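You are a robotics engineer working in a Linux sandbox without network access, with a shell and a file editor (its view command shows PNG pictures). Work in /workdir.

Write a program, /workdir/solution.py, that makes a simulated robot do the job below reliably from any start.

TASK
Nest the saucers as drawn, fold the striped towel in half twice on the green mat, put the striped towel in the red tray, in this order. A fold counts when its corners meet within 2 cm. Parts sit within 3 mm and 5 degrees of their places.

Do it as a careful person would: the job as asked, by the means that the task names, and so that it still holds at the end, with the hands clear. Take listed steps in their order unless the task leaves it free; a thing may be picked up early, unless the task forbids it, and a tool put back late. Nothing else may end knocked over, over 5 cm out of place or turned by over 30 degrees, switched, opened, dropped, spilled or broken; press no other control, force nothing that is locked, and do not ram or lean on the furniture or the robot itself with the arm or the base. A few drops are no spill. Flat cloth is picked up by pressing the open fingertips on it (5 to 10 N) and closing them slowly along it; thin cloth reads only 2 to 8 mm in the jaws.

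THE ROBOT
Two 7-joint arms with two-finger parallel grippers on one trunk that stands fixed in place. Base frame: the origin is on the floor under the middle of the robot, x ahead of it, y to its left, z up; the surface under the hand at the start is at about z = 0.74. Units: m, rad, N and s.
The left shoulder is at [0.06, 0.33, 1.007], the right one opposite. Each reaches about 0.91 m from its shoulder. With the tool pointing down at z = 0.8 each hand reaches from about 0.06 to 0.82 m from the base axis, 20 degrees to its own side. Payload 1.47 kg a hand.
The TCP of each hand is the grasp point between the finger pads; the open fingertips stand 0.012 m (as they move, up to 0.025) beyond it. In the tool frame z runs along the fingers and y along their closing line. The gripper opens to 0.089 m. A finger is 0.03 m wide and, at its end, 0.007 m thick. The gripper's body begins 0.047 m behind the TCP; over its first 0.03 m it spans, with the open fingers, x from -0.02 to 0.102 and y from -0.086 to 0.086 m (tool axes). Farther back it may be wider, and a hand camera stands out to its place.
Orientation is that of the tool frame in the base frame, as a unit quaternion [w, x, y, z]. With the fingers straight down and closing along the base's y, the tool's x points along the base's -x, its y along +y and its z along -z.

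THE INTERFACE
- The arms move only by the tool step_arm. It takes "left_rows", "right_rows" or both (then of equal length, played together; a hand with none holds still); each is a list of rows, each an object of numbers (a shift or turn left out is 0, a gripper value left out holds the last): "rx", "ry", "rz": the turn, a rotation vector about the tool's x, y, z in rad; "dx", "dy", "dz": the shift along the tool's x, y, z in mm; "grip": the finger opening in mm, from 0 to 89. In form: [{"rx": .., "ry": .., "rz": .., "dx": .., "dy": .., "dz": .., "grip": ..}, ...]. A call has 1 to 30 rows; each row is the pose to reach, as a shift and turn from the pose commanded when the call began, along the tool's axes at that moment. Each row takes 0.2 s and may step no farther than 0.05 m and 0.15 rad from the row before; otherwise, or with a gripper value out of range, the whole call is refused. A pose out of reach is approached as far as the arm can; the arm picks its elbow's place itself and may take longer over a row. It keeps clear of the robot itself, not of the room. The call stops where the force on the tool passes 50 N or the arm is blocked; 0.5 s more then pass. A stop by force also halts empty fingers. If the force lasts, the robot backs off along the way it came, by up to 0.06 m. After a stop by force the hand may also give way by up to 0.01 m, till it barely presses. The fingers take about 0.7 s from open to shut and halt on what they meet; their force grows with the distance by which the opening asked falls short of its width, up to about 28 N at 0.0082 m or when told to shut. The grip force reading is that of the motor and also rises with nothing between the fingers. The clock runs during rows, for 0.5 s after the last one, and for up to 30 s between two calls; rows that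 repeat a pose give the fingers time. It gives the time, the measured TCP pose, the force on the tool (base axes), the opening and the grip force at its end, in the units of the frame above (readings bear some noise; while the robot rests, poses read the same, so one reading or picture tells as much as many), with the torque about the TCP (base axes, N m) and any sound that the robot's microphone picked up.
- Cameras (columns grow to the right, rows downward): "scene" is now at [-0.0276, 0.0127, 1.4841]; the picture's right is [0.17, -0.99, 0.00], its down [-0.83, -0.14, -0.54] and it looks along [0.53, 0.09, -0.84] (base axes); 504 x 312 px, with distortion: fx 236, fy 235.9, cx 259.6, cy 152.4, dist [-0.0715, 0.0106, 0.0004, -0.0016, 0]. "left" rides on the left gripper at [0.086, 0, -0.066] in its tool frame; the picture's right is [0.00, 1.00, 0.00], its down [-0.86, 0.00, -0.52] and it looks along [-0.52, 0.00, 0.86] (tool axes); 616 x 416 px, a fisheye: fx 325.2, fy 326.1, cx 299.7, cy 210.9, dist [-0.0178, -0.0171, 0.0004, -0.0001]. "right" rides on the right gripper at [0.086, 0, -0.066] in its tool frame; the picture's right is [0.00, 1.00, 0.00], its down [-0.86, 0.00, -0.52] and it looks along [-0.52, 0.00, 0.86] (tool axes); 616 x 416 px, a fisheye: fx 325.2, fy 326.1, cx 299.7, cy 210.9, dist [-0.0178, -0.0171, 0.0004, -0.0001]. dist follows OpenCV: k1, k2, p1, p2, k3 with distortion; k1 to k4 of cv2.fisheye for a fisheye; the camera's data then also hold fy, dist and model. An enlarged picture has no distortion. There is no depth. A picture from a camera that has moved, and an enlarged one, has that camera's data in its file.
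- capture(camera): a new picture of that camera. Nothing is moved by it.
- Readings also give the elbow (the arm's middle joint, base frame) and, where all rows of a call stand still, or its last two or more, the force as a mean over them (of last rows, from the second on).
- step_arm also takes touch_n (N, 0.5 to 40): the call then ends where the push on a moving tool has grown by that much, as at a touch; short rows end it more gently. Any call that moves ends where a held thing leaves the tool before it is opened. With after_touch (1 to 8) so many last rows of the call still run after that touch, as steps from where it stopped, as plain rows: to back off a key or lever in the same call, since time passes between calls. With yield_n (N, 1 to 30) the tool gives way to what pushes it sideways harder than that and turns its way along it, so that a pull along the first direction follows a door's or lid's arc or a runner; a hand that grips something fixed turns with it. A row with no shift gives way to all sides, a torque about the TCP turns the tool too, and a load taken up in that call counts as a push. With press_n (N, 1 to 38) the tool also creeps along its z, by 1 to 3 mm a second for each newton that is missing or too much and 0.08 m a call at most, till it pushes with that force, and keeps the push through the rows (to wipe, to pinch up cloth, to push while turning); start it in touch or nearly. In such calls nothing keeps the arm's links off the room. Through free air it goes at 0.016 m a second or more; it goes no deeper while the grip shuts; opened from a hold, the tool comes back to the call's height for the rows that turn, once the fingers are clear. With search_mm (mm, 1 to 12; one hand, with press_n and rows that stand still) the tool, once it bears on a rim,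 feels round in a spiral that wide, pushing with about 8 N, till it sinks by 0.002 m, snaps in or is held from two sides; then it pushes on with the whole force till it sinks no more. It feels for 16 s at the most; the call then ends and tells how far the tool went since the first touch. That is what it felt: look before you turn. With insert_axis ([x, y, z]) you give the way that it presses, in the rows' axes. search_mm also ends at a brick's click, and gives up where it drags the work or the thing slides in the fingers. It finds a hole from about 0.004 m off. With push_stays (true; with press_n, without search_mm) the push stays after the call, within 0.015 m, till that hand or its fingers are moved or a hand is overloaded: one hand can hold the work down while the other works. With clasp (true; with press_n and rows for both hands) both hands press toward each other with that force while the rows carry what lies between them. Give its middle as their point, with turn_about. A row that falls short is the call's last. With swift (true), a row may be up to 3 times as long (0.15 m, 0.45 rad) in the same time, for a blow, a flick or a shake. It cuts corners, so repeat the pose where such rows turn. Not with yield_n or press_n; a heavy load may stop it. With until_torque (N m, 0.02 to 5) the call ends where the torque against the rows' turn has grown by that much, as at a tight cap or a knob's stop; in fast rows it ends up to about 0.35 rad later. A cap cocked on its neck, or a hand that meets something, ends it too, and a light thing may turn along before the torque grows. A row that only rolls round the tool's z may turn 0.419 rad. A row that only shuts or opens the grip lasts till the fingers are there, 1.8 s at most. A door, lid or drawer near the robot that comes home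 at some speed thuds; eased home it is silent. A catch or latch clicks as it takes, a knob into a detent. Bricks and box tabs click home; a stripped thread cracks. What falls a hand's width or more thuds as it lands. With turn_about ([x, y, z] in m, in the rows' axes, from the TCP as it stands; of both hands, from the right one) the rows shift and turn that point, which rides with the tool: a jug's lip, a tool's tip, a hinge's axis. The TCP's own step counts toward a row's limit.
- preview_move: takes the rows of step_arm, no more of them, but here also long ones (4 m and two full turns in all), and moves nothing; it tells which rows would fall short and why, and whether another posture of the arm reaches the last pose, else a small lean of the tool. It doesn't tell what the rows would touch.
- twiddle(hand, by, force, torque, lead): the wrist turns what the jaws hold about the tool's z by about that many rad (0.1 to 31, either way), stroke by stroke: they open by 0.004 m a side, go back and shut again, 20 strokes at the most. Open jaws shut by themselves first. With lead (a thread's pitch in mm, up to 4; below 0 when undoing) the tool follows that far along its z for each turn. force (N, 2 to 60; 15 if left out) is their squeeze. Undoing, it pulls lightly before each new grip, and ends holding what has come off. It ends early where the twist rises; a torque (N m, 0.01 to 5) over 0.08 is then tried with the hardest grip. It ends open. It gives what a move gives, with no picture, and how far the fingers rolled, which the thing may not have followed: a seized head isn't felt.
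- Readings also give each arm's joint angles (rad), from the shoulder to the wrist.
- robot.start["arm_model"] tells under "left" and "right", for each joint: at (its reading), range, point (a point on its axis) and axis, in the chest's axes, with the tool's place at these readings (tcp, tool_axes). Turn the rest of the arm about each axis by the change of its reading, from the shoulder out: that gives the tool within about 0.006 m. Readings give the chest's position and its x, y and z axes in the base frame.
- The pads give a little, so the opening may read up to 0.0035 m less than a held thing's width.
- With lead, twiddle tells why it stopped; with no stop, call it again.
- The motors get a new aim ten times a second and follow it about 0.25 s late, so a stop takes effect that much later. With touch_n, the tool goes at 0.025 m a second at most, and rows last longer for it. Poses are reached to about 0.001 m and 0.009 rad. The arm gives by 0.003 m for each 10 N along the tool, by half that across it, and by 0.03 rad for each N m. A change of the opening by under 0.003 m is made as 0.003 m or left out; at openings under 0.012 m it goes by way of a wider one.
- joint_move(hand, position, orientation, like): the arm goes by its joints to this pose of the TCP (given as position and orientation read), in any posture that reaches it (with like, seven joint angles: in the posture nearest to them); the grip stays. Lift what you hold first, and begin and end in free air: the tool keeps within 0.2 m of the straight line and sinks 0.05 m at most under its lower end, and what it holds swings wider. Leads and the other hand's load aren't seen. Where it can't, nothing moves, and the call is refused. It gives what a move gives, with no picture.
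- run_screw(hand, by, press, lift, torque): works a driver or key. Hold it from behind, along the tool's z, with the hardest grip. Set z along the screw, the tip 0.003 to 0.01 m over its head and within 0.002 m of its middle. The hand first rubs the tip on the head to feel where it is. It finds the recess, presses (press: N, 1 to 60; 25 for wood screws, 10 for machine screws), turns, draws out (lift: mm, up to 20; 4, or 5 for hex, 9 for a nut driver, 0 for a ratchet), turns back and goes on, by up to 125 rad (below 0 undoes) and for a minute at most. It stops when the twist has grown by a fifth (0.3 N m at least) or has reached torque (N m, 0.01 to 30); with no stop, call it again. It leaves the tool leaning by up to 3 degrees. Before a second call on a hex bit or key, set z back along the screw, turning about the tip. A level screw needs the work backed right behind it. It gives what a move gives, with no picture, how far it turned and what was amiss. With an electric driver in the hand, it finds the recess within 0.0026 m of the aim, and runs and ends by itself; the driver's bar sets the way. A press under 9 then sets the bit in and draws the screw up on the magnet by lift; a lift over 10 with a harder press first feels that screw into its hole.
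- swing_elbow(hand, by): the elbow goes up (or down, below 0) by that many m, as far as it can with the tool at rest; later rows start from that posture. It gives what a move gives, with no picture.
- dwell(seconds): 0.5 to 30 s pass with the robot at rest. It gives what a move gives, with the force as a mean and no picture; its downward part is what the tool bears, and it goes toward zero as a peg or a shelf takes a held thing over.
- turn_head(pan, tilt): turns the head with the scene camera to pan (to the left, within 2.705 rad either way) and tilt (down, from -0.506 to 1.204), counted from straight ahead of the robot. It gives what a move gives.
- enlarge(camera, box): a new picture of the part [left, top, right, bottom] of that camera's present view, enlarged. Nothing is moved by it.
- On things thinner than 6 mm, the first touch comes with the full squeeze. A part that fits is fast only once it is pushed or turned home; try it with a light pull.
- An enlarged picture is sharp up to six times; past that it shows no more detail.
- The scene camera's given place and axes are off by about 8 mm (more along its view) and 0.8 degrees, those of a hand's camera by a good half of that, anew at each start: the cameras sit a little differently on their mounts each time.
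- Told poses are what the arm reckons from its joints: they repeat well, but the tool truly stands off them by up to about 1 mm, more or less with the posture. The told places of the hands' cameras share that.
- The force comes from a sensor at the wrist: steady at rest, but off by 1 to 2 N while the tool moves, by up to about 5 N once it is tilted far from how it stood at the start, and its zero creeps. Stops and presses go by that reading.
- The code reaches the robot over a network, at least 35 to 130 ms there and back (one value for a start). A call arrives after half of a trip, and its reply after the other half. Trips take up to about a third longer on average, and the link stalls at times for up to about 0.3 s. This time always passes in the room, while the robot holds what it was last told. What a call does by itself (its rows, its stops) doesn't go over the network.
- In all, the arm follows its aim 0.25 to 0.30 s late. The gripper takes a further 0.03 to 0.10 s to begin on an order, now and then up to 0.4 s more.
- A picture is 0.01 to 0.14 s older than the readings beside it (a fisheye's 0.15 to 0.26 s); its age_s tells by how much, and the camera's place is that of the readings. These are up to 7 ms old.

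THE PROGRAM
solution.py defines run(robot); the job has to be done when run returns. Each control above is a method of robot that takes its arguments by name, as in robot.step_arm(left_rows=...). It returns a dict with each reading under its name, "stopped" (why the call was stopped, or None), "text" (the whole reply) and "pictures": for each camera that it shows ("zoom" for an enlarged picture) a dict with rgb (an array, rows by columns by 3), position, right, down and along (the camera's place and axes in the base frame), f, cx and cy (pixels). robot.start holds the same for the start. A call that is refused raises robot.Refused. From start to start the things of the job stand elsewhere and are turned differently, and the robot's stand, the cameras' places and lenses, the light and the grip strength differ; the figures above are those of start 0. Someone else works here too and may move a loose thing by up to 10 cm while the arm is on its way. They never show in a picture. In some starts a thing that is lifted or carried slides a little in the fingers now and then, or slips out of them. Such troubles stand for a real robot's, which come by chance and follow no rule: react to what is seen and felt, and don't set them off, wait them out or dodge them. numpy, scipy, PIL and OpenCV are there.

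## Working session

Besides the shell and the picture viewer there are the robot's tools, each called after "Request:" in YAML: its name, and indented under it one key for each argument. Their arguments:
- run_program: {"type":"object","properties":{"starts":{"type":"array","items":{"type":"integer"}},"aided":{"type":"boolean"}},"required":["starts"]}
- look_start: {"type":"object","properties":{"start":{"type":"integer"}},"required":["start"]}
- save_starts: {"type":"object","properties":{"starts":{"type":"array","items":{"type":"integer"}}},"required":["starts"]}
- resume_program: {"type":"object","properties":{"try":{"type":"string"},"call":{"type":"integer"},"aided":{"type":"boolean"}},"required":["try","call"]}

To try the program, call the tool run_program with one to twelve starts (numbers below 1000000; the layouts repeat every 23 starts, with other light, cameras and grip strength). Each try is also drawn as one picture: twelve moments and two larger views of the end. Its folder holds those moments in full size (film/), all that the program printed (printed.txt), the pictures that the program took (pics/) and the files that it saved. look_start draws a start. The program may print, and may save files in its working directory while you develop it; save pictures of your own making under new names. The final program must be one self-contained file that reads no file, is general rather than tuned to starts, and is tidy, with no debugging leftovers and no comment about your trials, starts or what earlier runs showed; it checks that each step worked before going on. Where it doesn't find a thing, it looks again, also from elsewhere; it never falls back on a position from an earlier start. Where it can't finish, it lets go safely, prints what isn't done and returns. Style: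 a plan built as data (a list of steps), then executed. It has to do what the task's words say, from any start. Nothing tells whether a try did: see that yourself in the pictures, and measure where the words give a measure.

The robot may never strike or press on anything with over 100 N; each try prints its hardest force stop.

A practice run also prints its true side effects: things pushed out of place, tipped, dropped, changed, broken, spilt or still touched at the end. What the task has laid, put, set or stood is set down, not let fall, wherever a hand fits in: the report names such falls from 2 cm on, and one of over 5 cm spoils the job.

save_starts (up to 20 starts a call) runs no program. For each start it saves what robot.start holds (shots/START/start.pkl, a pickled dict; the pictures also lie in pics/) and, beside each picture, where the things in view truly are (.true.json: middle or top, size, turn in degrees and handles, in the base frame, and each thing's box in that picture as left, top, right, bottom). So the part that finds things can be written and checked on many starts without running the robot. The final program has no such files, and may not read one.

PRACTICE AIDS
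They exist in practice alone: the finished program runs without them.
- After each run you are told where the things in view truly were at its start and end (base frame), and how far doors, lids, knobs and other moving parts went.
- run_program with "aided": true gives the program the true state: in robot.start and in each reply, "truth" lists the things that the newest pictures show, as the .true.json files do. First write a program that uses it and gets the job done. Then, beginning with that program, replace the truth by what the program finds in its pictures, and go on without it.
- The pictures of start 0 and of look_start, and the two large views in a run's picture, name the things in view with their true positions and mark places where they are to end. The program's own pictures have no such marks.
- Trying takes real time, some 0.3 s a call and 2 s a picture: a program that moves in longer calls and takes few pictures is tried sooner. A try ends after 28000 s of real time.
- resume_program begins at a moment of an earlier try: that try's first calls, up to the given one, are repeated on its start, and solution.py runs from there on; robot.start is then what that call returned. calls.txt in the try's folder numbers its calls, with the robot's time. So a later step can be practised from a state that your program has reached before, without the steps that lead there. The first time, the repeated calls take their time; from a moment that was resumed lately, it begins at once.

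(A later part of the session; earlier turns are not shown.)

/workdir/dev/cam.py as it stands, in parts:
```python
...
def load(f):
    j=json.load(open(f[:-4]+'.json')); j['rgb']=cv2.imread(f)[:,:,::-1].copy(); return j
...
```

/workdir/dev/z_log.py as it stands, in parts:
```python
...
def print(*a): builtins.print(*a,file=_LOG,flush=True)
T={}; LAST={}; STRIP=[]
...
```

```bash
cd /workdir; cat src/c_view.py src/d_mat.py src/e_round.py src/f_towel.py
```

```text
# ---------------------------------------------------------------------------------------------- cameras

class View:
    """A picture with its camera's geometry, corrected by the error of the camera's mount."""

    def __init__(self, camera, picture, body, mount=np.zeros(6)):
        self.camera, self.picture, self.body = camera, picture, body
        self.rgb = np.asarray(picture["rgb"], np.float32)
        self.told_axes = np.array([picture["right"], picture["down"], picture["along"]]).T
        self.remount(mount)

    def remount(self, mount):
        """mount: the camera's shift and turn, in the axes of its body."""
        self.position = np.array(self.picture["position"]) + self.body @ mount[:3]
        self.axes = Rotation.from_rotvec(self.body @ mount[3:]).as_matrix() @ self.told_axes
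        return self

    def project(self, points):
        local = (np.asarray(points, float) - self.position) @ self.axes
        depth = np.maximum(local[..., 2], 1e-6)
        a, b = local[..., 0] / depth, local[..., 1] / depth
        k = self.picture.get("dist")
        if k is not None and self.picture.get("model") == "fisheye":
            radius = np.hypot(a, b) + 1e-12
            t = np.arctan(radius)
            scale = t * (1 + k[0] * t ** 2 + k[1] * t ** 4 + k[2] * t ** 6 + k[3] * t ** 8) / radius
            a, b = a * scale, b * scale
        elif k is not None:
            r2 = np.minimum(a * a + b * b, 2.5)
            scale = 1 + k[0] * r2 + k[1] * r2 ** 2 + k[4] * r2 ** 3
            a, b = (a * scale + 2 * k[2] * a * b + k[3] * (r2 + 2 * a * a),
                    b * scale + k[2] * (r2 + 2 * b * b) + 2 * k[3] * a * b)
        focal = self.picture["f"]
        return np.stack([focal * a + self.picture["cx"], self.picture.get("fy", focal) * b + self.picture["cy"]], -1)

    def colours(self, points):
        """The colours at a two-dimensional array of points; black outside the picture."""
        pixels = np.clip(self.project(points), -10, 5000).astype(np.float32)
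        return cv2.remap(self.rgb, pixels[..., 0], pixels[..., 1], cv2.INTER_LINEAR)


class Eyes:
    """The cameras, with what has been learnt about their mounts."""

    def __init__(self, robot):
        self.robot = robot
        self.mounts = {camera: np.zeros(6) for camera in ("scene",) + HANDS}
        self.head = None

    def look(self, camera):
        picture = self.robot.capture(camera=camera)["pictures"][camera]
        body = np.array([picture["right"], picture["down"], picture["along"]]).T
        view = View(camera, picture, body, self.mounts[camera])
        if camera == "scene":
            self.head = view
        return view

    def aim_head(self, point):
        self.robot.turn_head(pan=float(np.clip(heading(point), -1.0, 1.0)),
                             tilt=float(np.clip(np.arctan2(0.74, np.hypot(point[0], point[1]) + 0.03), 0.5, 1.15)))
        return self.look("scene")

    def enlarge(self, centre, half_x, half_y):
        """The scene camera's enlarged picture of a rectangle of the table."""
        corners = [centre + X * i * half_x + Y * j * half_y for i in (-1, 1) for j in (-1, 1)]
        pixels = self.head.remount(self.mounts["scene"]).project(corners)
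        size = np.array(self.head.rgb.shape[1::-1])
        box = np.r_[np.clip(pixels.min(0), 0, size - 40), np.clip(pixels.max(0), 40, size)]
        picture = self.robot.enlarge(camera="scene", box=[int(side) for side in box])["pictures"]["zoom"]
        return View("scene", picture, self.head.body, self.mounts["scene"])


# ---------------------------------------------------------------------------------------------- mat and tray

class Rectangle(namedtuple("Rectangle", "centre angle size")):
    """A level rectangle whose first side runs about along x."""

    @property
    def axes(self):
        return np.array([along(self.angle), along(self.angle + PI / 2)])

    def local(self, points):
        return (np.asarray(points) - self.centre) @ self.axes.T

    def point(self, ahead, left):
        return self.centre + np.array([ahead, left]) @ self.axes

    def inset(self, points):
        """How far inside the rectangle the points lie."""
        return (self.size / 2 - np.abs(self.local(points))).min(-1)

    def sides(self):
        """Each side's outward normal, its distance from the centre and its half length."""
        return [(self.axes[i] * sign, self.size[i] / 2, self.size[1 - i] / 2) for i in (0, 1) for sign in (1, -1)]


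def grid(centre, half_x, half_y, cell):
    """Points that cover a level rectangle, rows along x and columns along y."""
    xs, ys = np.arange(-half_x, half_x, cell), np.arange(-half_y, half_y, cell)
    return centre + xs[:, None, None] * X + ys[None, :, None] * Y


def tints(rgb):
    """How much greener than red, and than blue, colours are, whatever their brightness."""
    logs = np.log(np.maximum(rgb, 0) + 8.0)
    return logs[..., 1] - logs[..., 0], logs[..., 1] - logs[..., 2]


def is_mat(rgb):
    over_red, over_blue = tints(rgb)
    return (over_red > 0.27) & (over_blue > -0.12)


def is_red(rgb):
    over_red, over_blue = tints(rgb)
    return (over_red < -0.55) & (over_blue < 0.6)


def tidy(mask, size):
    """The mask without specks and threads under this size."""
    return cv2.morphologyEx(mask.astype(np.uint8), cv2.MORPH_OPEN, np.ones((size, size), np.uint8))


def largest_patch(mask):
    count, labels, stats, _ = cv2.connectedComponentsWithStats(mask.astype(np.uint8), connectivity=4)
    return labels == 1 + np.argmax(stats[1:, cv2.CC_STAT_AREA]) if count > 1 else np.zeros(mask.shape, bool)


def bounding_rectangle(points):
    (_, _), (_, _), degrees = cv2.minAreaRect(points[:, :2].astype(np.float32))
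    frame = Rectangle(at(np.zeros(2), points[0, 2]), (np.radians(degrees) + PI / 4) % (PI / 2) - PI / 4, None)
    low, high = np.percentile(frame.local(points), [0.2, 99.8], axis=0)
    return Rectangle(frame.point(*(low + high) / 2), frame.angle, high - low)


def rough_mat(view):
    """The mat, placed by its right edge since the towel may hide its left one; None if it is not in view."""
    points = grid(np.array([0.55, 0.0, TABLE]), 0.5, 0.8, 0.004)
    patch = largest_patch(tidy(is_mat(cv2.blur(view.colours(points), (3, 3))), 5))
    if patch.sum() * 0.004 ** 2 < 0.3 * MAT_SIZE.prod():
        return None
    seen = bounding_rectangle(points[patch])
    return Rectangle(seen.point(0.0, (MAT_SIZE[1] - seen.size[1]) / 2), seen.angle, MAT_SIZE)


def mat_edges(view, mat, search):
    """Where the mat meets the bare table: the number of the side, and the ray in the camera's axes."""
    offsets = np.arange(-search - 0.006, search + 0.006, 0.0005)
    found = []
    for number, (normal, distance, half) in enumerate(mat.sides()):
        bases = mat.centre + normal * distance + np.arange(0.012 - half, half - 0.01, 0.008)[:, None] * leftward(normal)
        lines = bases[:, None] + offsets[:, None] * normal
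        rgb = np.mean([view.colours(lines + leftward(normal) * shift) for shift in (-0.002, 0.0, 0.002)], axis=0)
        over_red, over_blue = tints(rgb)
        green, wood = is_mat(rgb), (over_red < 0.0) & (over_red > -0.45) & (over_blue > 0.07)
        for line, red, inside, outside in zip(lines, rgb[..., 0], green, wood):
            ends = np.flatnonzero(inside[:-20] & inside[3:-17] & outside[17:-3] & outside[20:])
            if len(ends) == 0:
                continue
            first = ends[len(ends) // 2] if ends[-1] - ends[0] < 20 else ends[0]
            profile = red[first:first + 21]
            dark, light = profile[:4].mean(), profile[-4:].mean()
            if light > 1.6 * dark:
                edge = line[first] + normal * 0.0005 * (np.sum(np.clip((light - profile) / (light - dark), 0, 1)) - 0.5)
                found.append((number, *unit((edge - view.position) @ view.axes)))
    return np.array(found).reshape(-1, 4)


def calibrate(views, mat):
    """Find the mat and the errors of the cameras' mounts together, so that all views agree on the mat's edges."""
    cameras = sorted({view.camera for view in views})
    spreads = np.concatenate([np.repeat([0.008, 0.014] if camera == "scene" else [0.004, 0.008], 3)
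                              for camera in cameras])

    def unpack(values):
        mounts = dict(zip(cameras, values[5:].reshape(-1, 6)))
        for view in views:
            view.remount(mounts[view.camera])
        return Rectangle(at(values, TABLE), values[2], values[3:5]), mounts

    def misses(values):
        sides = unpack(values)[0].sides()
        normals, distances = np.array([side[0] for side in sides]), np.array([side[1] for side in sides])
        parts = []
        for view, found in zip(views, edges):
            rays, numbers = found[:, 1:] @ view.axes.T, found[:, 0].astype(int)
            points = view.position + rays * ((TABLE - view.position[2]) / rays[:, 2:])
            parts.append(((points - at(values, TABLE)) * normals[numbers]).sum(1) - distances[numbers])
        return np.concatenate(parts)

    def residuals(values, tolerance):
        miss = misses(values) / tolerance
        return np.r_[0.5 * np.sign(miss) * np.sqrt(np.log1p(miss ** 2)),
                     values[5:] / spreads, (values[3:5] - MAT_SIZE) / 0.001]

    values = np.r_[mat.centre[:2], mat.angle, MAT_SIZE, np.zeros(len(spreads))]
    for search, tolerances in ((0.045, (0.02, 0.005)), (0.012, (0.002,)), (0.004, (0.0007,))):
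        edges = [mat_edges(view, unpack(values)[0], search) for view in views]
        for tolerance in tolerances:
            values = least_squares(residuals, values, args=(tolerance,), x_scale=0.005, max_nfev=25).x
    miss = np.abs(misses(values))
    if min(len(found) for found in edges) < 15 or np.median(miss) > 0.0015:
        raise Trouble("the cameras do not agree on the mat")
    return unpack(values)


def find_tray(view):
    """The tray's rim; None if it is not wholly in view."""
    points = grid(np.array([0.65, 0.3, TRAY_RIM]), 0.45, 0.5, 0.003)
    patch = largest_patch(tidy(is_red(cv2.blur(view.colours(points), (3, 3))), 3))
    if patch.sum() < 1000:
        return None
    seen = bounding_rectangle(points[patch])
    return seen if np.abs(np.sort(seen.size) - TRAY_SIZE).max() < 0.035 else None


# ---------------------------------------------------------------------------------------------- round things

# A round thing is placed by the centre of its rim. Its shape gives its radius, the radius of the rim's edge that
# is fitted, the rim's height over its foot, and the height of the seat that takes the next thing's foot.
Shape = namedtuple("Shape", "radius edge rim seat")
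Sighting = namedtuple("Sighting", "centre axis support")

SAUCER = Shape(0.029, 0.02555, 0.018, 0.0135)
LID = Shape(0.0285, 0.0285, 0.013, 0.0)
STAND = Shape(0.042, 0.0402, 0.014, 0.009)
HUES = {"red": 0, "orange": 25, "yellow": 50, "green": 132, "blue": 224}


def shape_of(name):
    return {"lid": LID, "stand": STAND}.get(name, SAUCER)


def hue_and_saturation(rgb):
    hsv = cv2.cvtColor(np.ascontiguousarray(rgb, np.float32) / 255, cv2.COLOR_RGB2HSV)
    return hsv[..., 0], hsv[..., 1] * hsv[..., 2] / (hsv[..., 2] + 0.05)


def hue_gap(hue, other):
    return np.abs((hue - other + 180) % 360 - 180)


def spokes(axis, count=72):
    first = unit(np.cross(axis, Y))
    angles = np.arange(count) * 2 * PI / count
    return np.cos(angles)[:, None] * first + np.sin(angles)[:, None] * np.cross(axis, first)


def ring_mean(image, inner, outer, cell):
    reach = np.arange(-int(outer / cell) - 1, int(outer / cell) + 2) * cell
    distance = np.hypot(reach[:, None], reach[None])
    kernel = ((distance >= inner) & (distance <= outer)).astype(np.float32)
    return cv2.filter2D(image.astype(np.float32), -1, kernel / kernel.sum(), borderType=cv2.BORDER_CONSTANT)


def candidates(view, name, centre, half, count=4):
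    """The likeliest places of a round thing within a square at the height of centre, the best first."""
    cell = 0.0015
    points = grid(centre, half, half, cell)
    rgb = view.colours(points)
    hue, saturation = hue_and_saturation(rgb)
    if name == "lid":
        pale = rgb.min(-1) / 255 * (saturation < 0.17)
        score = ring_mean(pale, 0.0, 0.026, cell) - ring_mean(pale, 0.031, 0.040, cell)
        score -= 2 * ring_mean(saturation > 0.3, 0.0, 0.026, cell)
        score -= 0.7 * ring_mean((saturation > 0.5) & ~is_mat(rgb), 0.024, 0.031, cell)
    elif name == "stand":
        brown = (hue_gap(hue, 18) < 13) & (saturation > 0.2) & (saturation < 0.7)
        score = ring_mean(brown, 0.0, 0.040, cell) - ring_mean(brown, 0.046, 0.056, cell)
    else:
        tinted = np.clip(saturation - 0.2, 0, 0.4) / 0.4 * np.exp(-(hue_gap(hue, HUES[name]) / 15) ** 2)
        score = ring_mean(tinted, 0.025, 0.030, cell) - 1.5 * ring_mean(saturation > 0.25, 0.0, 0.021, cell)
    places = []
    while len(places) < count and score.max() > 0.08:
        places.append(points[np.unravel_index(np.argmax(score), score.shape)])
        score[np.linalg.norm(points - places[-1], axis=-1) < 0.03] = 0.0
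    return places


def rim_edges(view, shape, centre, axis, search):
    """Rays to the edges that are seen near a rim."""
    offsets = np.arange(-search - 0.001, search + 0.0011, 0.0002)
    lines = centre + spokes(axis)[:, None] * (shape.edge + offsets[:, None])
    rgb = cv2.GaussianBlur(view.colours(lines), (9, 1), 1.5)
    if shape is SAUCER:
        rising = hue_and_saturation(rgb)[1] * 200
    elif shape is LID:
        rising = -rgb.min(-1)
    else:
        rising = rgb[..., 1] * 0.6 - rgb[..., 0] * 1.4
    strength = rising[:, 6:] - rising[:, :-6]
    best = np.argmax(strength * np.exp(-0.5 * (offsets[3:-3] / search) ** 2), axis=1)
    found = []
    for line, profile, i in zip(lines, strength, best):
        if 0 < i < len(profile) - 1 and profile[i] > 10:
            near = slice(max(i - 4, 0), i + 5)
            weights = np.maximum(profile[near] - 0.7 * profile[i], 0)
            found.append(unit(weights @ line[3:-3][near] / weights.sum() - view.position))
    return np.array(found)


def fit_round(view, shape, centre, axis=Z, height_spread=0.003, tilt_spread=0.2):
    """Fit a rim to the picture, from a guess that is good to some millimetres."""
    def unpack(values):
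        return values[:3], unit(np.r_[values[3:], 1.0])

    def misses(values):
        middle, normal = unpack(values)
        offset = view.position - middle
        return np.linalg.norm(offset - rays * (offset @ normal / (rays @ normal))[:, None], axis=1) - shape.edge

    def residuals(values, tolerance):
        miss = misses(values) / tolerance
        return np.r_[0.6 * np.sign(miss) * np.sqrt(np.log1p(miss ** 2)),
                     (values[2] - guess[2]) / height_spread, (values[3:] - guess[3:]) / tilt_spread]

    values = guess = np.r_[centre, axis[:2] / axis[2]]
    for search in (0.006, 0.004, 0.002, 0.001):
        rays = rim_edges(view, shape, *unpack(values), search)
        if len(rays) < 15:
            return Sighting(centre, axis, 0.0)
        values = least_squares(residuals, values, args=(search / 3.5,), x_scale=[0.001] * 3 + [0.03] * 2,
                               max_nfev=15).x
    return Sighting(*unpack(values), float(np.sum(np.abs(misses(values)) < 0.0006)) / len(spokes(Z)))


def looks_like(view, name, sighting):
    """Whether a fitted rim is well seen and holds the colours of the named thing."""
    def colours(radii):
        return hue_and_saturation(view.colours(sighting.centre + spokes(sighting.axis)[:, None] * np.c_[radii]))

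    if sighting.support < 0.45:
        return False
    if name == "stand":
        hue, saturation = colours([0.032, 0.035, 0.038])
        return np.mean((hue_gap(hue, 20) < 16) & (saturation > 0.12)) > 0.5
    if np.median(colours([0.008, 0.014, 0.020])[1]) > 0.25:
        return False
    hue, saturation = colours([0.026, 0.0265] if name == "lid" else [0.026, 0.027, 0.028])
    if name == "lid":
        return np.mean(saturation > 0.3) < 0.2
    return np.mean((saturation > 0.3) & (hue_gap(hue, HUES[name]) < (22 if name in ("green", "blue") else 12))) > 0.35


def find_round(view, name, centre, half, **spreads):
    """The named thing within a square about centre, at about that height; None if it is not seen there."""
    for place in candidates(view, name, centre, half):
        sighting = fit_round(view, shape_of(name), place, **spreads)
        if looks_like(view, name, sighting):
            return sighting
    return None


# ---------------------------------------------------------------------------------------------- the towel in a picture

CELL = 0.0015


class Towel(namedtuple("Towel", "far_left near_left near_right far_right area")):
    """The outline of the towel as it lies. Its stripes run from its right edge to its left."""

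    @property
    def centre(self):
        return np.mean(self[:4], axis=0)

    @property
    def ahead(self):
        return level(self.far_left + self.far_right - self.near_left - self.near_right)

    @property
    def left(self):
        return level(self.far_left + self.near_left - self.far_right - self.near_right)

    def misfit(self, depth, width):
        """By how much the worst of its edges differs from those of a rectangle of this size."""
        edges = [apart(self[i], self[(i + 1) % 4]) for i in range(4)]
        return np.abs(np.array(edges) - [depth, width, depth, width]).max()


def is_stripe(rgb):
    over_red, over_blue = tints(rgb)
    return (over_blue < -0.25) & (over_red - over_blue > 0.38)


def closed(mask, size):
    disc = cv2.getStructuringElement(cv2.MORPH_ELLIPSE, (size, size))
    return cv2.morphologyEx(mask.astype(np.uint8), cv2.MORPH_CLOSE, disc) > 0


def towel_ground(mat):
    """The part of the table where the towel can lie."""
    return grid(at(mat.point(0.06, 0.16), TABLE + 0.003), 0.32, 0.39, CELL)


def towel_patch(view, mat, points):
    """Which of the points the towel covers, and which its stripes."""
    rgb = cv2.GaussianBlur(view.colours(points), (5, 5), 0.8)
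    stripes = tidy(is_stripe(rgb), 3) > 0
    striped = largest_patch(closed(stripes, 41))
    between = tidy(striped & ~stripes, 9) > 0
    if between.sum() < 200:
        return None, None
    colours = np.stack(tints(rgb), -1)
    inset = mat.inset(points)
    white = np.median(colours[between], axis=0)
    wood = np.median(colours[(inset < -0.01) & (inset > -0.04) & (mat.local(points)[..., 0] > 0.2)], axis=0)
    pale = np.linalg.norm(colours - white, axis=-1) < 0.55 * np.linalg.norm(wood - white)
    brightness = np.median(rgb[between][:, 0])
    near_stripes = cv2.distanceTransform((~striped).astype(np.uint8), cv2.DIST_L2, 3) * CELL < 0.075
    cloth = np.where(inset > 0.003, ~is_mat(rgb) & ~is_red(rgb), pale & (rgb[..., 0] > 0.3 * brightness))
    patch = largest_patch(tidy(closed((cloth | stripes) & near_stripes, 5), 5))
    return patch, stripes & patch


def stripe_direction(stripes):
    """The direction of the stripes, toward the left."""
    smooth = cv2.GaussianBlur(stripes.astype(np.float32), (0, 0), 2.5)
    by_x, by_y = np.gradient(smooth)
    return leftward(along(0.5 * np.arctan2(2 * np.sum(by_x * by_y), np.sum(by_x ** 2 - by_y ** 2))))


def find_towel(view, mat):
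    """The towel's outline; None if it is not seen."""
    points = towel_ground(mat)
    patch, stripes = towel_patch(view, mat, points)
    if patch is None:
        return None
    left = stripe_direction(stripes)
    covered = at(np.zeros(2), TABLE) + points[patch] * [1, 1, 0]
    corners = []
    for ahead_sign, left_sign in ((1, 1), (-1, 1), (-1, -1), (1, -1)):
        outward = level(left * left_sign - leftward(left) * ahead_sign)
        corners.append(covered[np.argsort(covered @ outward)[-6:]].mean(0) + outward * 0.003)
    return Towel(*corners, patch.sum() * CELL ** 2)


def stripes_have_moved(before, after, mat):
    """Whether stripes show where there were none. Arms in the view only hide stripes, so they do not count."""
    points = towel_ground(mat)
    old, new = (is_stripe(cv2.GaussianBlur(view.colours(points), (5, 5), 0.8)) for view in (before, after))
    strange = tidy(new & ~cv2.dilate(old.astype(np.uint8), np.ones((5, 5), np.uint8)).astype(bool), 3)
    return strange.sum() > 0.025 * old.sum()
```

```bash
cd /workdir; ls runs | tail -4; for d in $(ls -d runs/* | tail -2); do echo == $d; ls $d $d/pics | head -80 | tr '\n' ' '; done; cat st.py mont.py ed.py; cat dev/tv.py
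```

```text
089_start6
090_start3
091_start14
091_start24
== runs/091_start14
runs/091_start14: calls.txt film film.png log.txt pics printed.txt solution.py strip.png truth.jsonl  runs/091_start14/pics: 000_left.json 000_left.png 000_right.json 000_right.png 000_scene.json 000_scene.png 005_scene.json 005_scene.png 007_scene.json 007_scene.png 008_zoom.json 008_zoom.png 011_right.json 011_right.png 015_right.json 015_right.png 020_right.json 020_right.png 024_right.json 024_right.png 026_zoom.json 026_zoom.png 030_right.json 030_right.png 034_right.json 034_right.png 038_right.json 038_right.png 045_right.json 045_right.png 055_right.json 055_right.png 058_zoom.json 058_zoom.png 062_right.json 062_right.png 067_right.json 067_right.png 073_right.json 073_right.png 083_right.json 083_right.png 087_zoom.json 087_zoom.png 091_right.json 091_right.png 095_right.json 095_right.png 102_zoom.json 102_zoom.png 105_right.json 105_right.png 110_right.json 110_right.png 116_right.json 116_right.png 124_right.json 124_right.png 127_zoom.json 127_zoom.png 132_right.json 132_right.png 136_right.json 136_right.png 144_right.json 144_right.png 153_right.json 153_right.png == runs/091_start24
runs/091_start24: calls.txt film film.png log.txt pics printed.txt solution.py strip.png truth.jsonl  runs/091_start24/pics: 000_left.json 000_left.png 000_right.json 000_right.png 000_scene.json 000_scene.png 005_scene.json 005_scene.png 007_scene.json 007_scene.png 008_zoom.json 008_zoom.png 011_right.json 011_right.png 015_right.json 015_right.png 020_right.json 020_right.png 024_right.json 024_right.png 026_zoom.json 026_zoom.png 030_right.json 030_right.png 034_right.json 034_right.png 038_right.json 038_right.png 046_zoom.json 046_zoom.png 049_right.json 049_right.png 053_right.json 053_right.png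 058_right.json 058_right.png 063_zoom.json 063_zoom.png 067_right.json 067_right.png 070_right.json 070_right.png 075_right.json 075_right.png 080_zoom.json 080_zoom.png 084_right.json 084_right.png 088_right.json 088_right.png 092_right.json 092_right.png 098_zoom.json 098_zoom.png 102_right.json 102_right.png 105_right.json 105_right.png 110_right.json 110_right.png 114_zoom.json 114_zoom.png 115_zoom.json 115_zoom.png 117_scene.json 117_scene.png 118_zoom.json 118_zoom.png import sys,glob,cv2,numpy as np
ims=[]
for d in sorted(glob.glob('runs/*'))[-int(sys.argv[1]):]:
    i=cv2.imread(d+'/strip.png')
    if i is not None: cv2.putText(i,d[5:],(4,16),0,0.5,(0,255,255),1); ims.append(i)
H=max(i.shape[0] for i in ims); cv2.imwrite("v_a.png",np.hstack([np.pad(i,((0,H-i.shape[0]),(0,0),(0,0))) for i in ims])[:int(sys.argv[2]) if len(sys.argv)>2 else H])
import sys,cv2,numpy as np
w=int(sys.argv[1]); cols=int(sys.argv[2]); ims=[]
for f in sys.argv[3:]:
    i=cv2.imread(f); h=int(w*416/616); s=min(w/i.shape[1],h/i.shape[0]); i=cv2.resize(i,None,fx=s,fy=s,interpolation=cv2.INTER_AREA); o=np.zeros((h,w,3),np.uint8); o[:i.shape[0],:i.shape[1]]=i[:h,:w]; ims.append(o)
ims+=[ims[0]*0]*(-len(ims)%cols)
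cv2.imwrite('v_a.png',np.vstack([np.hstack(ims[i:i+cols]) for i in range(0,len(ims),cols)]))
def sub(p,a,b):
    p='/workdir/'+p; s=open(p).read(); assert a in s,(p,a); open(p,'w').write(s.replace(a,b))
import json,glob,pickle,sys
exec(''.join(open(f).read() for f in sorted(glob.glob('/workdir/src/[a-f]_*.py'))))
np.set_printoptions(precision=2,suppress=True,linewidth=200)
def loadpic(f):
    j=json.load(open(f[:-4]+'.json')); j['rgb']=cv2.imread(f)[:,:,::-1].copy(); return j
def mkview(cam,p,mount=np.zeros(6)):
    return View(cam,p,np.array([p['right'],p['down'],p['along']]).T,mount)
import re,os
class Run:
    def __init__(s,d):
        s.d=d; s.log=open(d+'/log.txt').read().split('\n')
        ns=[int(l.split()[0]) for l in open(d+'/calls.txt') if re.search('capture|enlarge',l)]
        ps=[p for p in sorted(glob.glob(d+'/pics/*.png')) if '/000_' not in p]; s.pic=dict(zip(ns,ps))
        s.truth={}
        if os.path.exists(d+'/truth.jsonl'):
            for l in open(d+'/truth.jsonl'): j=json.loads(l); s.truth[j['n']]={t['name']:t for t in j['truth']}
        k=[n for n in s.pic if 'scene' not in s.pic[n]][:5]; s.mounts={'right':np.zeros(6),'scene':np.zeros(6),'left':np.zeros(6)}
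        V=[s.view(n) for n in k]; s.mat,m=calibrate(V,rough_mat(V[0])); s.mounts.update(m)
    def view(s,n):
        f=s.pic[n]; c='right' if '_right' in f else 'left' if '_left' in f else 'scene'; return mkview(c,loadpic(f),s.mounts[c])
def tname(n): return {'lid':'saucer lid','stand':'saucer stand'}.get(n,n+' mixing saucer')
def draw(v,s,shape,w=240):
    u=v.project(s.centre); h=0.045/np.linalg.norm(s.centre-v.position)*v.picture['f']; k=w/2/h
    im=cv2.warpAffine(v.rgb,np.array([[k,0,w/2-k*u[0]],[0,k,w/2-k*u[1]]]),(w,w),flags=cv2.INTER_CUBIC).clip(0,255).astype(np.uint8)
    for p in v.project(s.centre+spokes(s.axis,36)*shape.edge): cv2.circle(im,tuple(((p-u)*k+w/2).round().astype(int)),1,(255,0,255),-1)
    return im
def sheet(ims,cols):
    ims=list(ims)+[ims[0]*0]*(-len(ims)%cols); cv2.imwrite('/workdir/v_a.png',np.vstack([np.hstack(ims[i:i+cols]) for i in range(0,len(ims),cols)])[...,::-1])
```

```bash
cd /workdir; sed -n 1,70p runs/091_start24/log.txt | cut -c1-200; python3 mont.py 410 3 runs/091_start24/pics/{034,038,053,058,070,075}_right.png
```

```text
STEP 0 survey the table t=0
  1 t3.0 left [0.4002, 0.4997, 1.0034] F [-0.2, -0.1, 0.0] op 0.0889 0.1 j [-0.049, -0.447] 
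  2 t6.3 right [0.3997, -0.5, 1.0041] F [0.4, -0.1, 0.0] op 0.0889 0.1 j [-0.066, -0.442] 
  8 t12.1 right [0.442, -0.0872, 0.9827] F [0.3, -0.2, -0.2] op 0.0889 0.0 j [0.888, 2.065] 
  11 t16.5 right [0.4237, -0.0883, 0.9831] F [0.1, -0.1, -0.3] op 0.0889 0.1 j [0.723, 0.494] 
  14 t22.4 right [0.4721, -0.0881, 0.9269] F [0.5, -0.2, 0.1] op 0.0889 0.0 j [0.628, -2.14] 
  15 t23.3 right [0.4732, -0.0877, 0.924] F [0.2, -0.5, 0.1] op 0.0889 0.0 j [0.632, -2.251] 
  18 t27.1 right [0.4441, -0.0885, 0.9839] F [0.2, -0.3, -0.2] op 0.0889 0.1 j [0.609, -1.056] 
C mat [426,50] [ 0.6 -0.1] {'right': array([ 6.6,  2.5,  0.5, -0.1,  0.3, -0.1]), 'scene': array([-4.5,  9.1,  0.1, -0.4,  0.1, -0.4])}
STEP 20 nest the blue part t=28
  21 t32.1 right [0.3991, -0.4995, 1.0023] F [-0.1, -0.4, -0.4] op 0.0889 0.0 j [-0.079, -2.021] 
  23 t36.6 right [0.5511, -0.2561, 0.8443] F [0.0, 0.1, 0.0] op 0.0759 0.0 j [0.229, -1.367] 
R 25 stand sup 0.97 tilt 0.2/0 err [1.  0.2 0.4]
  26 t40.9 right [0.2345, -0.3139, 0.8485] F [0.2, 0.1, 0.1] op 0.0759 0.0 j [0.239, -0.84] 
R 28 blue sup 1.00 tilt 11.1/11 err [2.5 0.3 0.6]
  29 t43.3 right [0.233, -0.3152, 0.8069] F [0.2, -0.1, 0.0] op 0.0759 0.0 j [0.278, -0.817] 
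  30 t45.1 right [0.2384, -0.3145, 0.7772] F [-0.1, 0.0, 0.4] op 0.0759 0.0 j [0.291, -0.815] 
  33 t48.2 right [0.2399, -0.315, 0.7805] F [-3.0, -1.1, 12.5] op 0.0517 16.3 j [0.279, -0.833] 
nest the blue part: the fingers did not close on the blue part
  34 t49.2 right [0.2388, -0.3148, 0.78] F [-0.2, -0.5, 0.2] op 0.0449 0.1 j [0.278, -0.834] stopped in row 1 (right hand): the force on the tool changed
  35 t50.7 right [0.2381, -0.3151, 0.7802] F [-0.1, -0.1, -0.2] op 0.0649 0.0 j [0.284, -0.817] 
  36 t52.3 right [0.2373, -0.3147, 0.8934] F [0.4, -0.2, -0.2] op 0.0649 0.1 j [0.199, -0.824] 
  37 t54.6 right [0.4018, -0.5005, 1.0037] F [0.6, -0.3, 0.0] op 0.0649 0.0 j [-0.122, -1.211] 
STEP 37 nest the blue part t=55
  39 t58.3 right [0.5523, -0.2544, 0.8454] F [0.1, 0.1, 0.1] op 0.0759 0.0 j [0.152, -1.381] 
R 41 stand sup 0.94 tilt 0.4/0 err [ 1.2 -0.   0.1]
  42 t62.5 right [0.2299, -0.3061, 0.8477] F [0.3, -0.5, -0.1] op 0.0759 0.0 j [0.195, -0.819] 
R 44 blue sup 1.00 tilt 9.5/10 err [1.8 0.1 0.1]
  45 t64.9 right [0.2288, -0.305, 0.8057] F [0.3, 0.2, 0.0] op 0.0759 0.0 j [0.225, -0.799] 
  46 t66.8 right [0.234, -0.3067, 0.7766] F [0.0, -0.1, 0.2] op 0.0759 0.0 j [0.244, -0.787] 
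  49 t69.0 right [0.2342, -0.3066, 0.7766] F [0.2, -0.4, 0.5] op 0.0449 0.2 j [0.244, -0.789] stopped in row 2 (right hand): the held thing left the tool;
nest the blue part: the fingers did not close on the blue part
  50 t70.7 right [0.2341, -0.3066, 0.8935] F [0.0, -0.1, 0.2] op 0.0449 0.0 j [0.169, -0.801] 
  51 t73.5 right [0.4008, -0.4986, 1.0037] F [0.5, -0.2, 0.0] op 0.0449 0.1 j [-0.215, -1.236] 
STEP 51 nest the blue part t=74
  53 t78.2 right [0.5528, -0.2557, 0.8443] F [0.2, -0.1, 0.0] op 0.0759 0.0 j [0.054, -1.4] 
R 55 stand sup 0.94 tilt 0.1/0 err [1.1 0.2 0.3]
  56 t82.6 right [0.225, -0.3006, 0.8463] F [0.5, 0.0, 0.1] op 0.0759 0.1 j [0.141, -0.798] 
R 58 blue sup 1.00 tilt 8.7/9 err [1.7 0.4 0.8]
  59 t85.0 right [0.2266, -0.3001, 0.8056] F [0.3, 0.1, 0.1] op 0.0759 0.1 j [0.168, -0.777] 
  60 t86.8 right [0.2314, -0.3006, 0.776] F [0.3, 0.3, 0.1] op 0.0759 0.0 j [0.187, -0.761] 
  63 t90.0 right [0.2312, -0.3006, 0.7761] F [0.0, -0.1, 0.0] op 0.0449 0.1 j [0.185, -0.763] 
nest the blue part: the fingers did not close on the blue part
  64 t92.4 right [0.2316, -0.3003, 0.8932] F [0.2, 0.1, 0.2] op 0.0449 0.0 j [0.147, -0.789] 
  65 t94.6 right [0.3999, -0.5003, 1.0045] F [0.2, 0.0, 0.0] op 0.0449 0.1 j [-0.272, -1.267] 
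STEP 65 nest the blue part t=95
  67 t99.3 right [0.5522, -0.2548, 0.8451] F [0.1, -0.2, 0.0] op 0.0759 0.1 j [0.0, -1.415] 
R 69 stand sup 0.93 tilt 0.5/0 err [ 0.9  0.1 -0.1]
  70 t103.6 right [0.2196, -0.293, 0.846] F [0.4, 0.1, -0.2] op 0.0759 0.0 j [0.096, -0.757] 
R 72 blue sup 1.00 tilt 7.6/8 err [2.6 1.  0.7]
  73 t106.0 right [0.222, -0.2941, 0.8047] F [0.0, -0.1, -0.1] op 0.0759 0.1 j [0.119, -0.738] 
  74 t107.8 right [0.2263, -0.2947, 0.7763] F [0.1, 0.1, 0.1] op 0.0759 0.1 j [0.12, -0.738] 
  77 t111.2 right [0.227, -0.2934, 0.7754] F [0.1, -0.4, 0.5] op 0.0449 0.0 j [0.124, -0.735] 
nest the blue part: the fingers did not close on the blue part
  78 t112.9 right [0.2259, -0.2943, 0.8939] F [0.2, -0.2, -0.1] op 0.0449 0.0 j [0.103, -0.763] 
  79 t115.1 right [0.4024, -0.5002, 1.003] F [0.1, -0.4, -0.1] op 0.0449 0.1 j [-0.351, -1.288] 
  80 t116.3 right [0.4032, -0.5, 1.0029] F [0.2, -0.2, 0.3] op 0.0449 0.1 j [-0.026, -1.386] 
STEP 80 nest the blue part t=116
  82 t121.0 right [0.5511, -0.2549, 0.8442] F [-0.2, 0.0, 0.4] op 0.0759 0.0 j [0.255, -1.354] 
R 84 stand sup 0.94 tilt 0.3/0 err [0.9 0.3 0.3]
  85 t126.0 right [0.2156, -0.2866, 0.846] F [0.1, -0.1, -0.1] op 0.0759 0.1 j [0.323, -0.897] 
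R 87 blue sup 1.00 tilt 1.6/2 err [ 2.   0.5 -0.2]
  88 t128.4 right [0.2216, -0.2891, 0.8018] F [0.2, 0.2, 0.6] op 0.0759 0.1 j [0.368, -0.92] 
  89 t130.6 right [0.2213, -0.2892, 0.7719] F [-0.1, 0.1, 1.1] op 0.0759 0.3 j [0.394, -0.909] stopped in row 4 (right hand): the force on the tool changed
nest the blue part: the blue part is not between the fingers
  92 t133.3 right [0.221, -0.2888, 0.893] F [0.3, 0.0, -0.4] op 0.0759 0.1 j [0.269, -0.918] 
  93 t135.6 right [0.4005, -0.5003, 1.0045] F [0.3, -0.6, 0.3] op 0.0759 0.0 j [-0.141, -1.395] 
Not done: nest the blue part; nest the green part; nest the yellow part; nest the orange part; nest the red part; nest the lid part
STACK [0,1] ['[-341,-34,-3]2', '[-100,-28,2]0', '[-215,19,2]0', '[-95,-159,0]11', '[-186,-96,2]0', '[-319,50,7]15']
```

View /workdir/v_a.png

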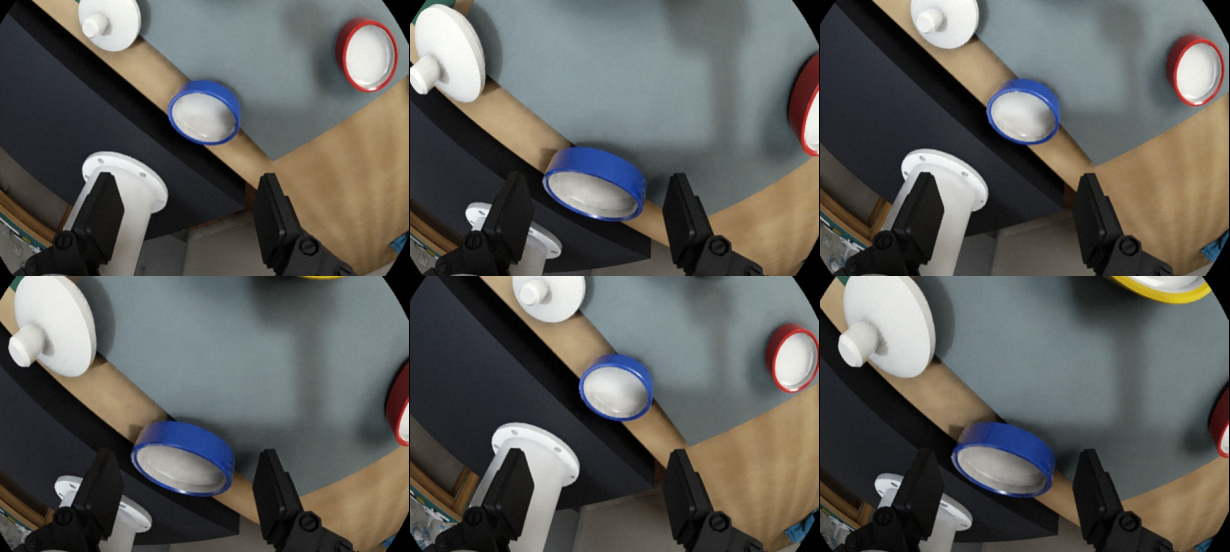

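```bash
cd /workdir; grep -vE "^  [0-9]" runs/091_start14/log.txt | cut -c1-170 | tr -s ' ' | head -90; python3 - <<'E'
import pickle,glob,numpy as np
np.set_printoptions(precision=3,suppress=True)
s=pickle.load(open('shots/0/start.pkl','rb'))
m=s['arm_model']['right']
print(m if not isinstance(m,dict) else {k:v for k,v in m.items()})
E
```

```text
STEP 0 survey the table t=0
C mat [426,-50] [1.2 0.4] {'right': array([ 2.3, -3.7, -5.3, 0.3, 0.3, 0.4]), 'scene': array([ 0.1, -1.7, -12.3, 0.3, 0.4, 0.7])}
STEP 20 nest the blue part t=28
R 25 stand sup 0.92 tilt 0.2/0 err [0.8 0.2 0.2]
R 28 blue sup 0.99 tilt 15.5/15 err [ 1.6 -0.2 0.5]
R 37 held [ 0.1 1.1 -13.5] [-0.1 0.2]
R 37 stand sup 1.00 tilt 0.7/0 err [ 1.3 0.1 -0.3]
R touch True [-0.1 -0.2 1. ]
R pressed [ 0.3 -0.3 0.8]
R 45 blue sup 0.96 tilt 1.0/0 err [1.3 0.9 0.7]
STEP 45 nest the green part t=62
R 51 green sup 1.00 tilt 1.0/0 err [0.2 1. 0.7]
R 60 held [ 0.1 0.4 -13.6] [ 0.4 -0.1]
R 60 blue sup 1.00 tilt 0.1/0 err [1.3 0.3 0. ]
R touch True [ 0.5 -0.3 1.4]
R pressed [ 0.8 -0.4 1.2]
R 68 green sup 0.93 tilt 1.2/0 err [0.9 1.6 0.9]
STEP 68 nest the yellow part t=90
R 75 yellow sup 0.92 tilt 0.4/0 err [ 0.7 0.6 -0.7]
nest the yellow part: the yellow part has left the fingers
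STEP 83 nest the yellow part t=108
R 87 yellow sup 0.93 tilt 0.3/0 err [ 1.1 0.2 -0.6]
R 96 held [ -0.4 0.7 -13.6] [0.2 0.2]
R 96 green sup 1.00 tilt 0.3/0 err [1.2 1.1 0.4]
R touch True [ 0.3 -0.2 -0.4]
R 103 yellow sup 0.93 tilt 0.7/0 err [ 0.7 0.5 -0.9]
STEP 103 nest the orange part t=130
R 110 orange sup 0.97 tilt 0.7/0 err [ 0.1 0.5 -2.2]
R 120 held [ 0.8 0.8 -16.3] [-0. -0.2]
R 120 yellow sup 1.00 tilt 0.5/0 err [ 1.1 0.4 -0.8]
R touch True [ 0.4 -0.2 1.4]
R pressed [ 0.9 -0.1 1.2]
R 128 orange sup 0.93 tilt 0.4/0 err [ 0.6 0.5 -1.1]
STEP 128 nest the red part t=164
R 133 red sup 0.92 tilt 0.6/0 err [0.9 0.9 0.3]
R 142 held [ -0.6 0.5 -13.8] [-0.1 -0.2]
R 142 orange sup 1.00 tilt 0.4/0 err [ 0.7 0.4 -1.5]
R touch True [ 0.5 -0.1 1.1]
R pressed [ 0.7 -0.1 0.9]
R 150 red sup 0.92 tilt 0.5/0 err [1.2 1.3 0.6]
STEP 150 nest the lid part t=189
R 155 lid sup 0.79 tilt 10.2/15 err [ 4.8 1.6 -0.1]
nest the lid part: the lid part has left the fingers
STEP 164 nest the lid part t=206
R 168 lid sup 0.89 tilt 10.9/14 err [5. 1.9 0.3]
nest the lid part: the lid part has left the fingers
STEP 176 nest the lid part t=220
R 180 lid sup 0.85 tilt 8.6/13 err [4.3 2. 0.2]
nest the lid part: the lid part has left the fingers
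STEP 188 nest the lid part t=234
R 192 lid sup 0.93 tilt 8.0/11 err [ 5.5 2. -0.1]
nest the lid part: the lid part has left the fingers
STEP 200 nest the lid part t=248
R 204 lid sup 0.93 tilt 7.6/11 err [ 5.2 1.8 -0.1]
nest the lid part: the fingers did not close on the lid part
Not done: nest the lid part
STACK [2,0] ['[1,0,11]0', '[2,0,25]0', '[3,0,38]0', '[3,0,52]0', '[2,-1,65]0', '[-330,12,5]11']
{'at': [0.87738, -0.28868, -0.21101, 2.05896, -0.06161, 1.36572, -2.45411], 'range': [[-3.05433, 3.05433], [-2.02458, 2.05949], [-3.05433, 3.05433], [-0.05236, 3.15905], [-3.05433, 3.05433], [-1.65806, 3.10669], [-3.05433, 3.05433]], 'point': [[0.06, -0.33, 0.0], [0.06, -0.33, 0.0], [0.0067, -0.3942, 0.2809], [0.0466, -0.3633, 0.2955], [0.3209, -0.1442, 0.3015], [0.3209, -0.1442, 0.3015], [0.3797, -0.0961, 0.2045]], 'axis': [[0.0, 0.0, 1.0], [-0.7691, 0.6392, 0.0], [-0.182, -0.219, 0.9586], [-0.6237, 0.7794, 0.0596], [0.7567, 0.6212, -0.2036], [-0.6346, 0.7728, -0.0007], [0.0005, -0.0005, -1.0]], 'slides': [False, False, False, False, False, False, False], 'tcp': [0.3798, -0.0961, 0.0547], 'tool_axes': [[-1.0, 0.0, -0.0005], [0.0, 1.0, -0.0005], [0.0005, -0.0005, -1.0]]}
```

```bash
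cd /workdir; for d in $(ls -d runs/08[4-9]* runs/09*); do if grep -q "R touch" $d/log.txt; then echo "== $d"; grep -E "R touch|R pressed|held \[|STACK" $d/log.txt | sed 's/^R [0-9]* held/\n held/; s/R touch True/T/; s/R pressed/P/' | tr -s ' ' | tr '\n' ' ' | sed 's/ held/\n held/g; s/STACK/\nSTACK/'; echo; fi; done; python3 - <<'E'
import json,numpy as np
for l in open('runs/091_start14/truth.jsonl'):
    j=json.loads(l); T={t['name']:t for t in j['truth']}
    if j['n']<160: print(j['n'],[(k[:3],np.round((np.array(t['centre'])[:2]-[0.555,-0.357])*1000,1).tolist()) for k,t in T.items() if 'saucer' in k and np.hypot(*(np.array(t['centre'])[:2]-[0.555,-0.357]))<0.01])
E
```

```text
== runs/088_start0
 
 held [ 0.6 0.9 -13.1] [-0.3 0.1] T [ 0. -0. 3.1] P [-0.3 -0.6 1.5]  
 held [ 0.3 1.2 -13.5] [ 0.5 -0.6] T [0.4 0. 6.2] P [ 0.6 -0. 6.1]  
 held [ 0.5 1. -7.9] [0.5 0.1] T [-0.3 0.2 0.5]  
 held [ -0.4 0.9 -11.5] [2.6 0.4] T [-0.1 -0.1 -1. ]  
 held [ -0.2 1.3 -12.9] [0.1 0.3] T [0.2 0. 0.3]  
 held [ -0.8 1.1 -11.7] [ 0.6 -0.2] T [0.5 0.8 0.1]  
 held [ 0.3 1.1 10.8] [1.6 1.7] T [ 0.3 0.5 -1.1] 
== runs/089_start3
 
 held [ 1.3 -0.4 -13.5] [-0.5 -0.1] T [-0.3 0.4 1.7] P [ 0.5 -0.4 0.8]  
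 held [ 1.9 0.4 -15.8] [0.5 1.6] T [-0.3 -0.2 0.3]  
 held [ 0.9 0.5 -15. ] [0.4 0.6] T [0.6 0.4 0.9]  
 held [ 0.1 0.8 -14.7] [ 0.1 -0.9] T [0.5 1.3 0.6]  
 held [ -0.8 0.8 -13. ] [-0.1 0. ] T [0.5 0. 0.9]  
 held [ 0.4 0.5 -14.6] [-0.5 -0.8] T [0.5 0.4 1.1] P [0.7 0.5 1. ]  
 held [ 0.1 -0.2 9.2] [1. 2.5] T [0.2 0. 0.5] 
== runs/089_start4
 
 held [ -0.8 -0.3 -14.3] [ 0.1 -0.8] T [-0.2 0.5 0.7]  
 held [ -1.2 -0.1 -14.8] [-0.2 0.2] T [-0.1 0.8 0.6]  
 held [ -0.2 0.3 -13.2] [-0.3 0.7] T [-0. -0.3 -0.2]  
 held [ 2. 0.2 -15.7] [ 0.3 -0.2] T [0.7 0.4 1. ] P [0.8 0.2 0.8]  
 held [ 0.5 0.4 -13.1] [0.3 0.7] T [ 0.1 -0. 0.8]  
 held [-0.1 0.5 10.2] [1.8 2.3] T [0.3 0.3 0.1] 
== runs/089_start5
 
 held [ 1.2 0.9 -13.2] [-0.2 -0.4] T [ 0.4 -0.1 0.9]  
 held [ -0.1 0.7 -13.4] [-0. 0.] T [ 0.7 -0.2 0.6]  
 held [ -0.8 0.3 -13.2] [ 0.2 -1.6] T [ 0.6 -0.2 -1.1]  
 held [ -0.4 0.2 -16. ] [ 0.8 -0.9] T [ 0.3 -0.1 0.8]  
 held [ -0.5 0.6 -12.6] [-0.2 0.2] T [ 0.2 -0.2 1.3] P [ 0.6 -0.2 0.9]  
 held [ 0.2 1.3 10.8] [3.1 1.4] T [-0.1 -0.1 -0.4] 
== runs/089_start6
 
 held [ -0.7 0.4 -14.6] [-0.9 -1.5] T [-0.1 0.8 1.5] P [0.3 0.8 1.2]  
 held [ 0.2 0.4 -15. ] [-0.2 -0.4] T [ 0. -0.5 0.4]  
 held [ -0.2 0.1 -13.9] [ 0.2 -0.2] T [-0.1 0.5 -1.1]  
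 held [ 0. 0.1 -14.1] [0.3 0.6] T [0.5 0.2 0.8]  
 held [-0.5 0.1 -9.2] [-0.3 -0.1] T [ 0.4 -0.5 1.3] P [ 0.4 -0.4 1.1]  
 held [-0.6 0.9 10.1] [1.2 1.7] T [-0.2 0.3 0.5] 
== runs/091_start14
 
 held [ 0.1 1.1 -13.5] [-0.1 0.2] T [-0.1 -0.2 1. ] P [ 0.3 -0.3 0.8]  
 held [ 0.1 0.4 -13.6] [ 0.4 -0.1] T [ 0.5 -0.3 1.4] P [ 0.8 -0.4 1.2]  
 held [ -0.4 0.7 -13.6] [0.2 0.2] T [ 0.3 -0.2 -0.4]  
 held [ 0.8 0.8 -16.3] [-0. -0.2] T [ 0.4 -0.2 1.4] P [ 0.9 -0.1 1.2]  
 held [ -0.6 0.5 -13.8] [-0.1 -0.2] T [ 0.5 -0.1 1.1] P [ 0.7 -0.1 0.9] 
STACK [2,0] ['[1,0,11]0', '[2,0,25]0', '[3,0,38]0', '[3,0,52]0', '[2,-1,65]0', '[-330,12,5]11'] 
4 [('sau', [0.0, 0.0])]
6 [('sau', [0.0, 0.0])]
7 [('sau', [0.0, 0.0])]
10 [('sau', [0.0, 0.0])]
13 [('sau', [0.0, 0.0])]
17 [('sau', [0.0, 0.0])]
20 [('sau', [0.0, 0.0])]
22 [('sau', [0.0, 0.0])]
25 [('sau', [0.0, 0.0])]
28 [('sau', [0.0, 0.0])]
32 [('sau', [0.0, 0.0])]
37 [('sau', [0.0, 0.0])]
45 [('blu', [0.0, -1.0]), ('sau', [0.0, 0.0])]
48 [('blu', [0.0, -1.0]), ('sau', [0.0, 0.0])]
51 [('blu', [0.0, -1.0]), ('sau', [0.0, 0.0])]
55 [('blu', [0.0, -1.0]), ('sau', [0.0, 0.0])]
60 [('blu', [0.0, -1.0]), ('sau', [0.0, 0.0])]
68 [('blu', [4.0, 0.0]), ('gre', [5.0, -1.0]), ('sau', [3.0, 0.0])]
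72 [('blu', [4.0, 0.0]), ('gre', [5.0, -1.0]), ('sau', [3.0, 0.0])]
75 [('blu', [4.0, 0.0]), ('gre', [5.0, -1.0]), ('sau', [3.0, 0.0])]
79 [('blu', [4.0, 0.0]), ('gre', [5.0, -1.0]), ('sau', [3.0, 0.0])]
84 [('blu', [4.0, 0.0]), ('gre', [5.0, -1.0]), ('sau', [3.0, 0.0])]
87 [('blu', [4.0, 0.0]), ('gre', [5.0, -1.0]), ('sau', [3.0, 0.0])]
91 [('blu', [4.0, 0.0]), ('gre', [5.0, -1.0]), ('sau', [3.0, 0.0])]
96 [('blu', [4.0, 0.0]), ('gre', [5.0, -1.0]), ('sau', [3.0, 0.0])]
103 [('blu', [4.0, 0.0]), ('gre', [5.0, 0.0]), ('yel', [5.0, 0.0]), ('sau', [3.0, 0.0])]
106 [('blu', [4.0, 0.0]), ('gre', [5.0, 0.0]), ('yel', [5.0, 0.0]), ('sau', [3.0, 0.0])]
110 [('blu', [4.0, 0.0]), ('gre', [5.0, 0.0]), ('yel', [5.0, 0.0]), ('sau', [3.0, 0.0])]
114 [('blu', [4.0, 0.0]), ('gre', [5.0, 0.0]), ('yel', [5.0, 0.0]), ('sau', [3.0, 0.0])]
120 [('blu', [4.0, 0.0]), ('gre', [5.0, 0.0]), ('yel', [5.0, 0.0]), ('sau', [3.0, 0.0])]
128 [('blu', [4.0, 0.0]), ('gre', [5.0, 0.0]), ('yel', [6.0, 0.0]), ('ora', [6.0, 0.0]), ('sau', [3.0, 0.0])]
130 [('blu', [4.0, 0.0]), ('gre', [5.0, 0.0]), ('yel', [6.0, 0.0]), ('ora', [6.0, 0.0]), ('sau', [3.0, 0.0])]
133 [('blu', [4.0, 0.0]), ('gre', [5.0, 0.0]), ('yel', [6.0, 0.0]), ('ora', [6.0, 0.0]), ('sau', [3.0, 0.0])]
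137 [('blu', [4.0, 0.0]), ('gre', [5.0, 0.0]), ('yel', [6.0, 0.0]), ('ora', [6.0, 0.0]), ('sau', [3.0, 0.0])]
142 [('blu', [4.0, 0.0]), ('gre', [5.0, 0.0]), ('yel', [6.0, 0.0]), ('ora', [6.0, 0.0]), ('sau', [3.0, 0.0])]
150 [('blu', [4.0, 0.0]), ('gre', [5.0, 0.0]), ('yel', [6.0, 0.0]), ('ora', [6.0, 0.0]), ('red', [5.0, -1.0]), ('sau', [3.0, 0.0])]
152 [('blu', [4.0, 0.0]), ('gre', [5.0, 0.0]), ('yel', [6.0, 0.0]), ('ora', [6.0, 0.0]), ('red', [5.0, -1.0]), ('sau', [3.0, 0.0])]
155 [('blu', [4.0, 0.0]), ('gre', [5.0, 0.0]), ('yel', [6.0, 0.0]), ('ora', [6.0, 0.0]), ('red', [5.0, -1.0]), ('sau', [3.0, 0.0])]
159 [('blu', [4.0, 0.0]), ('gre', [5.0, 0.0]), ('yel', [6.0, 0.0]), ('ora', [6.0, 0.0]), ('red', [5.0, -1.0]), ('sau', [3.0, 0.0])]
```

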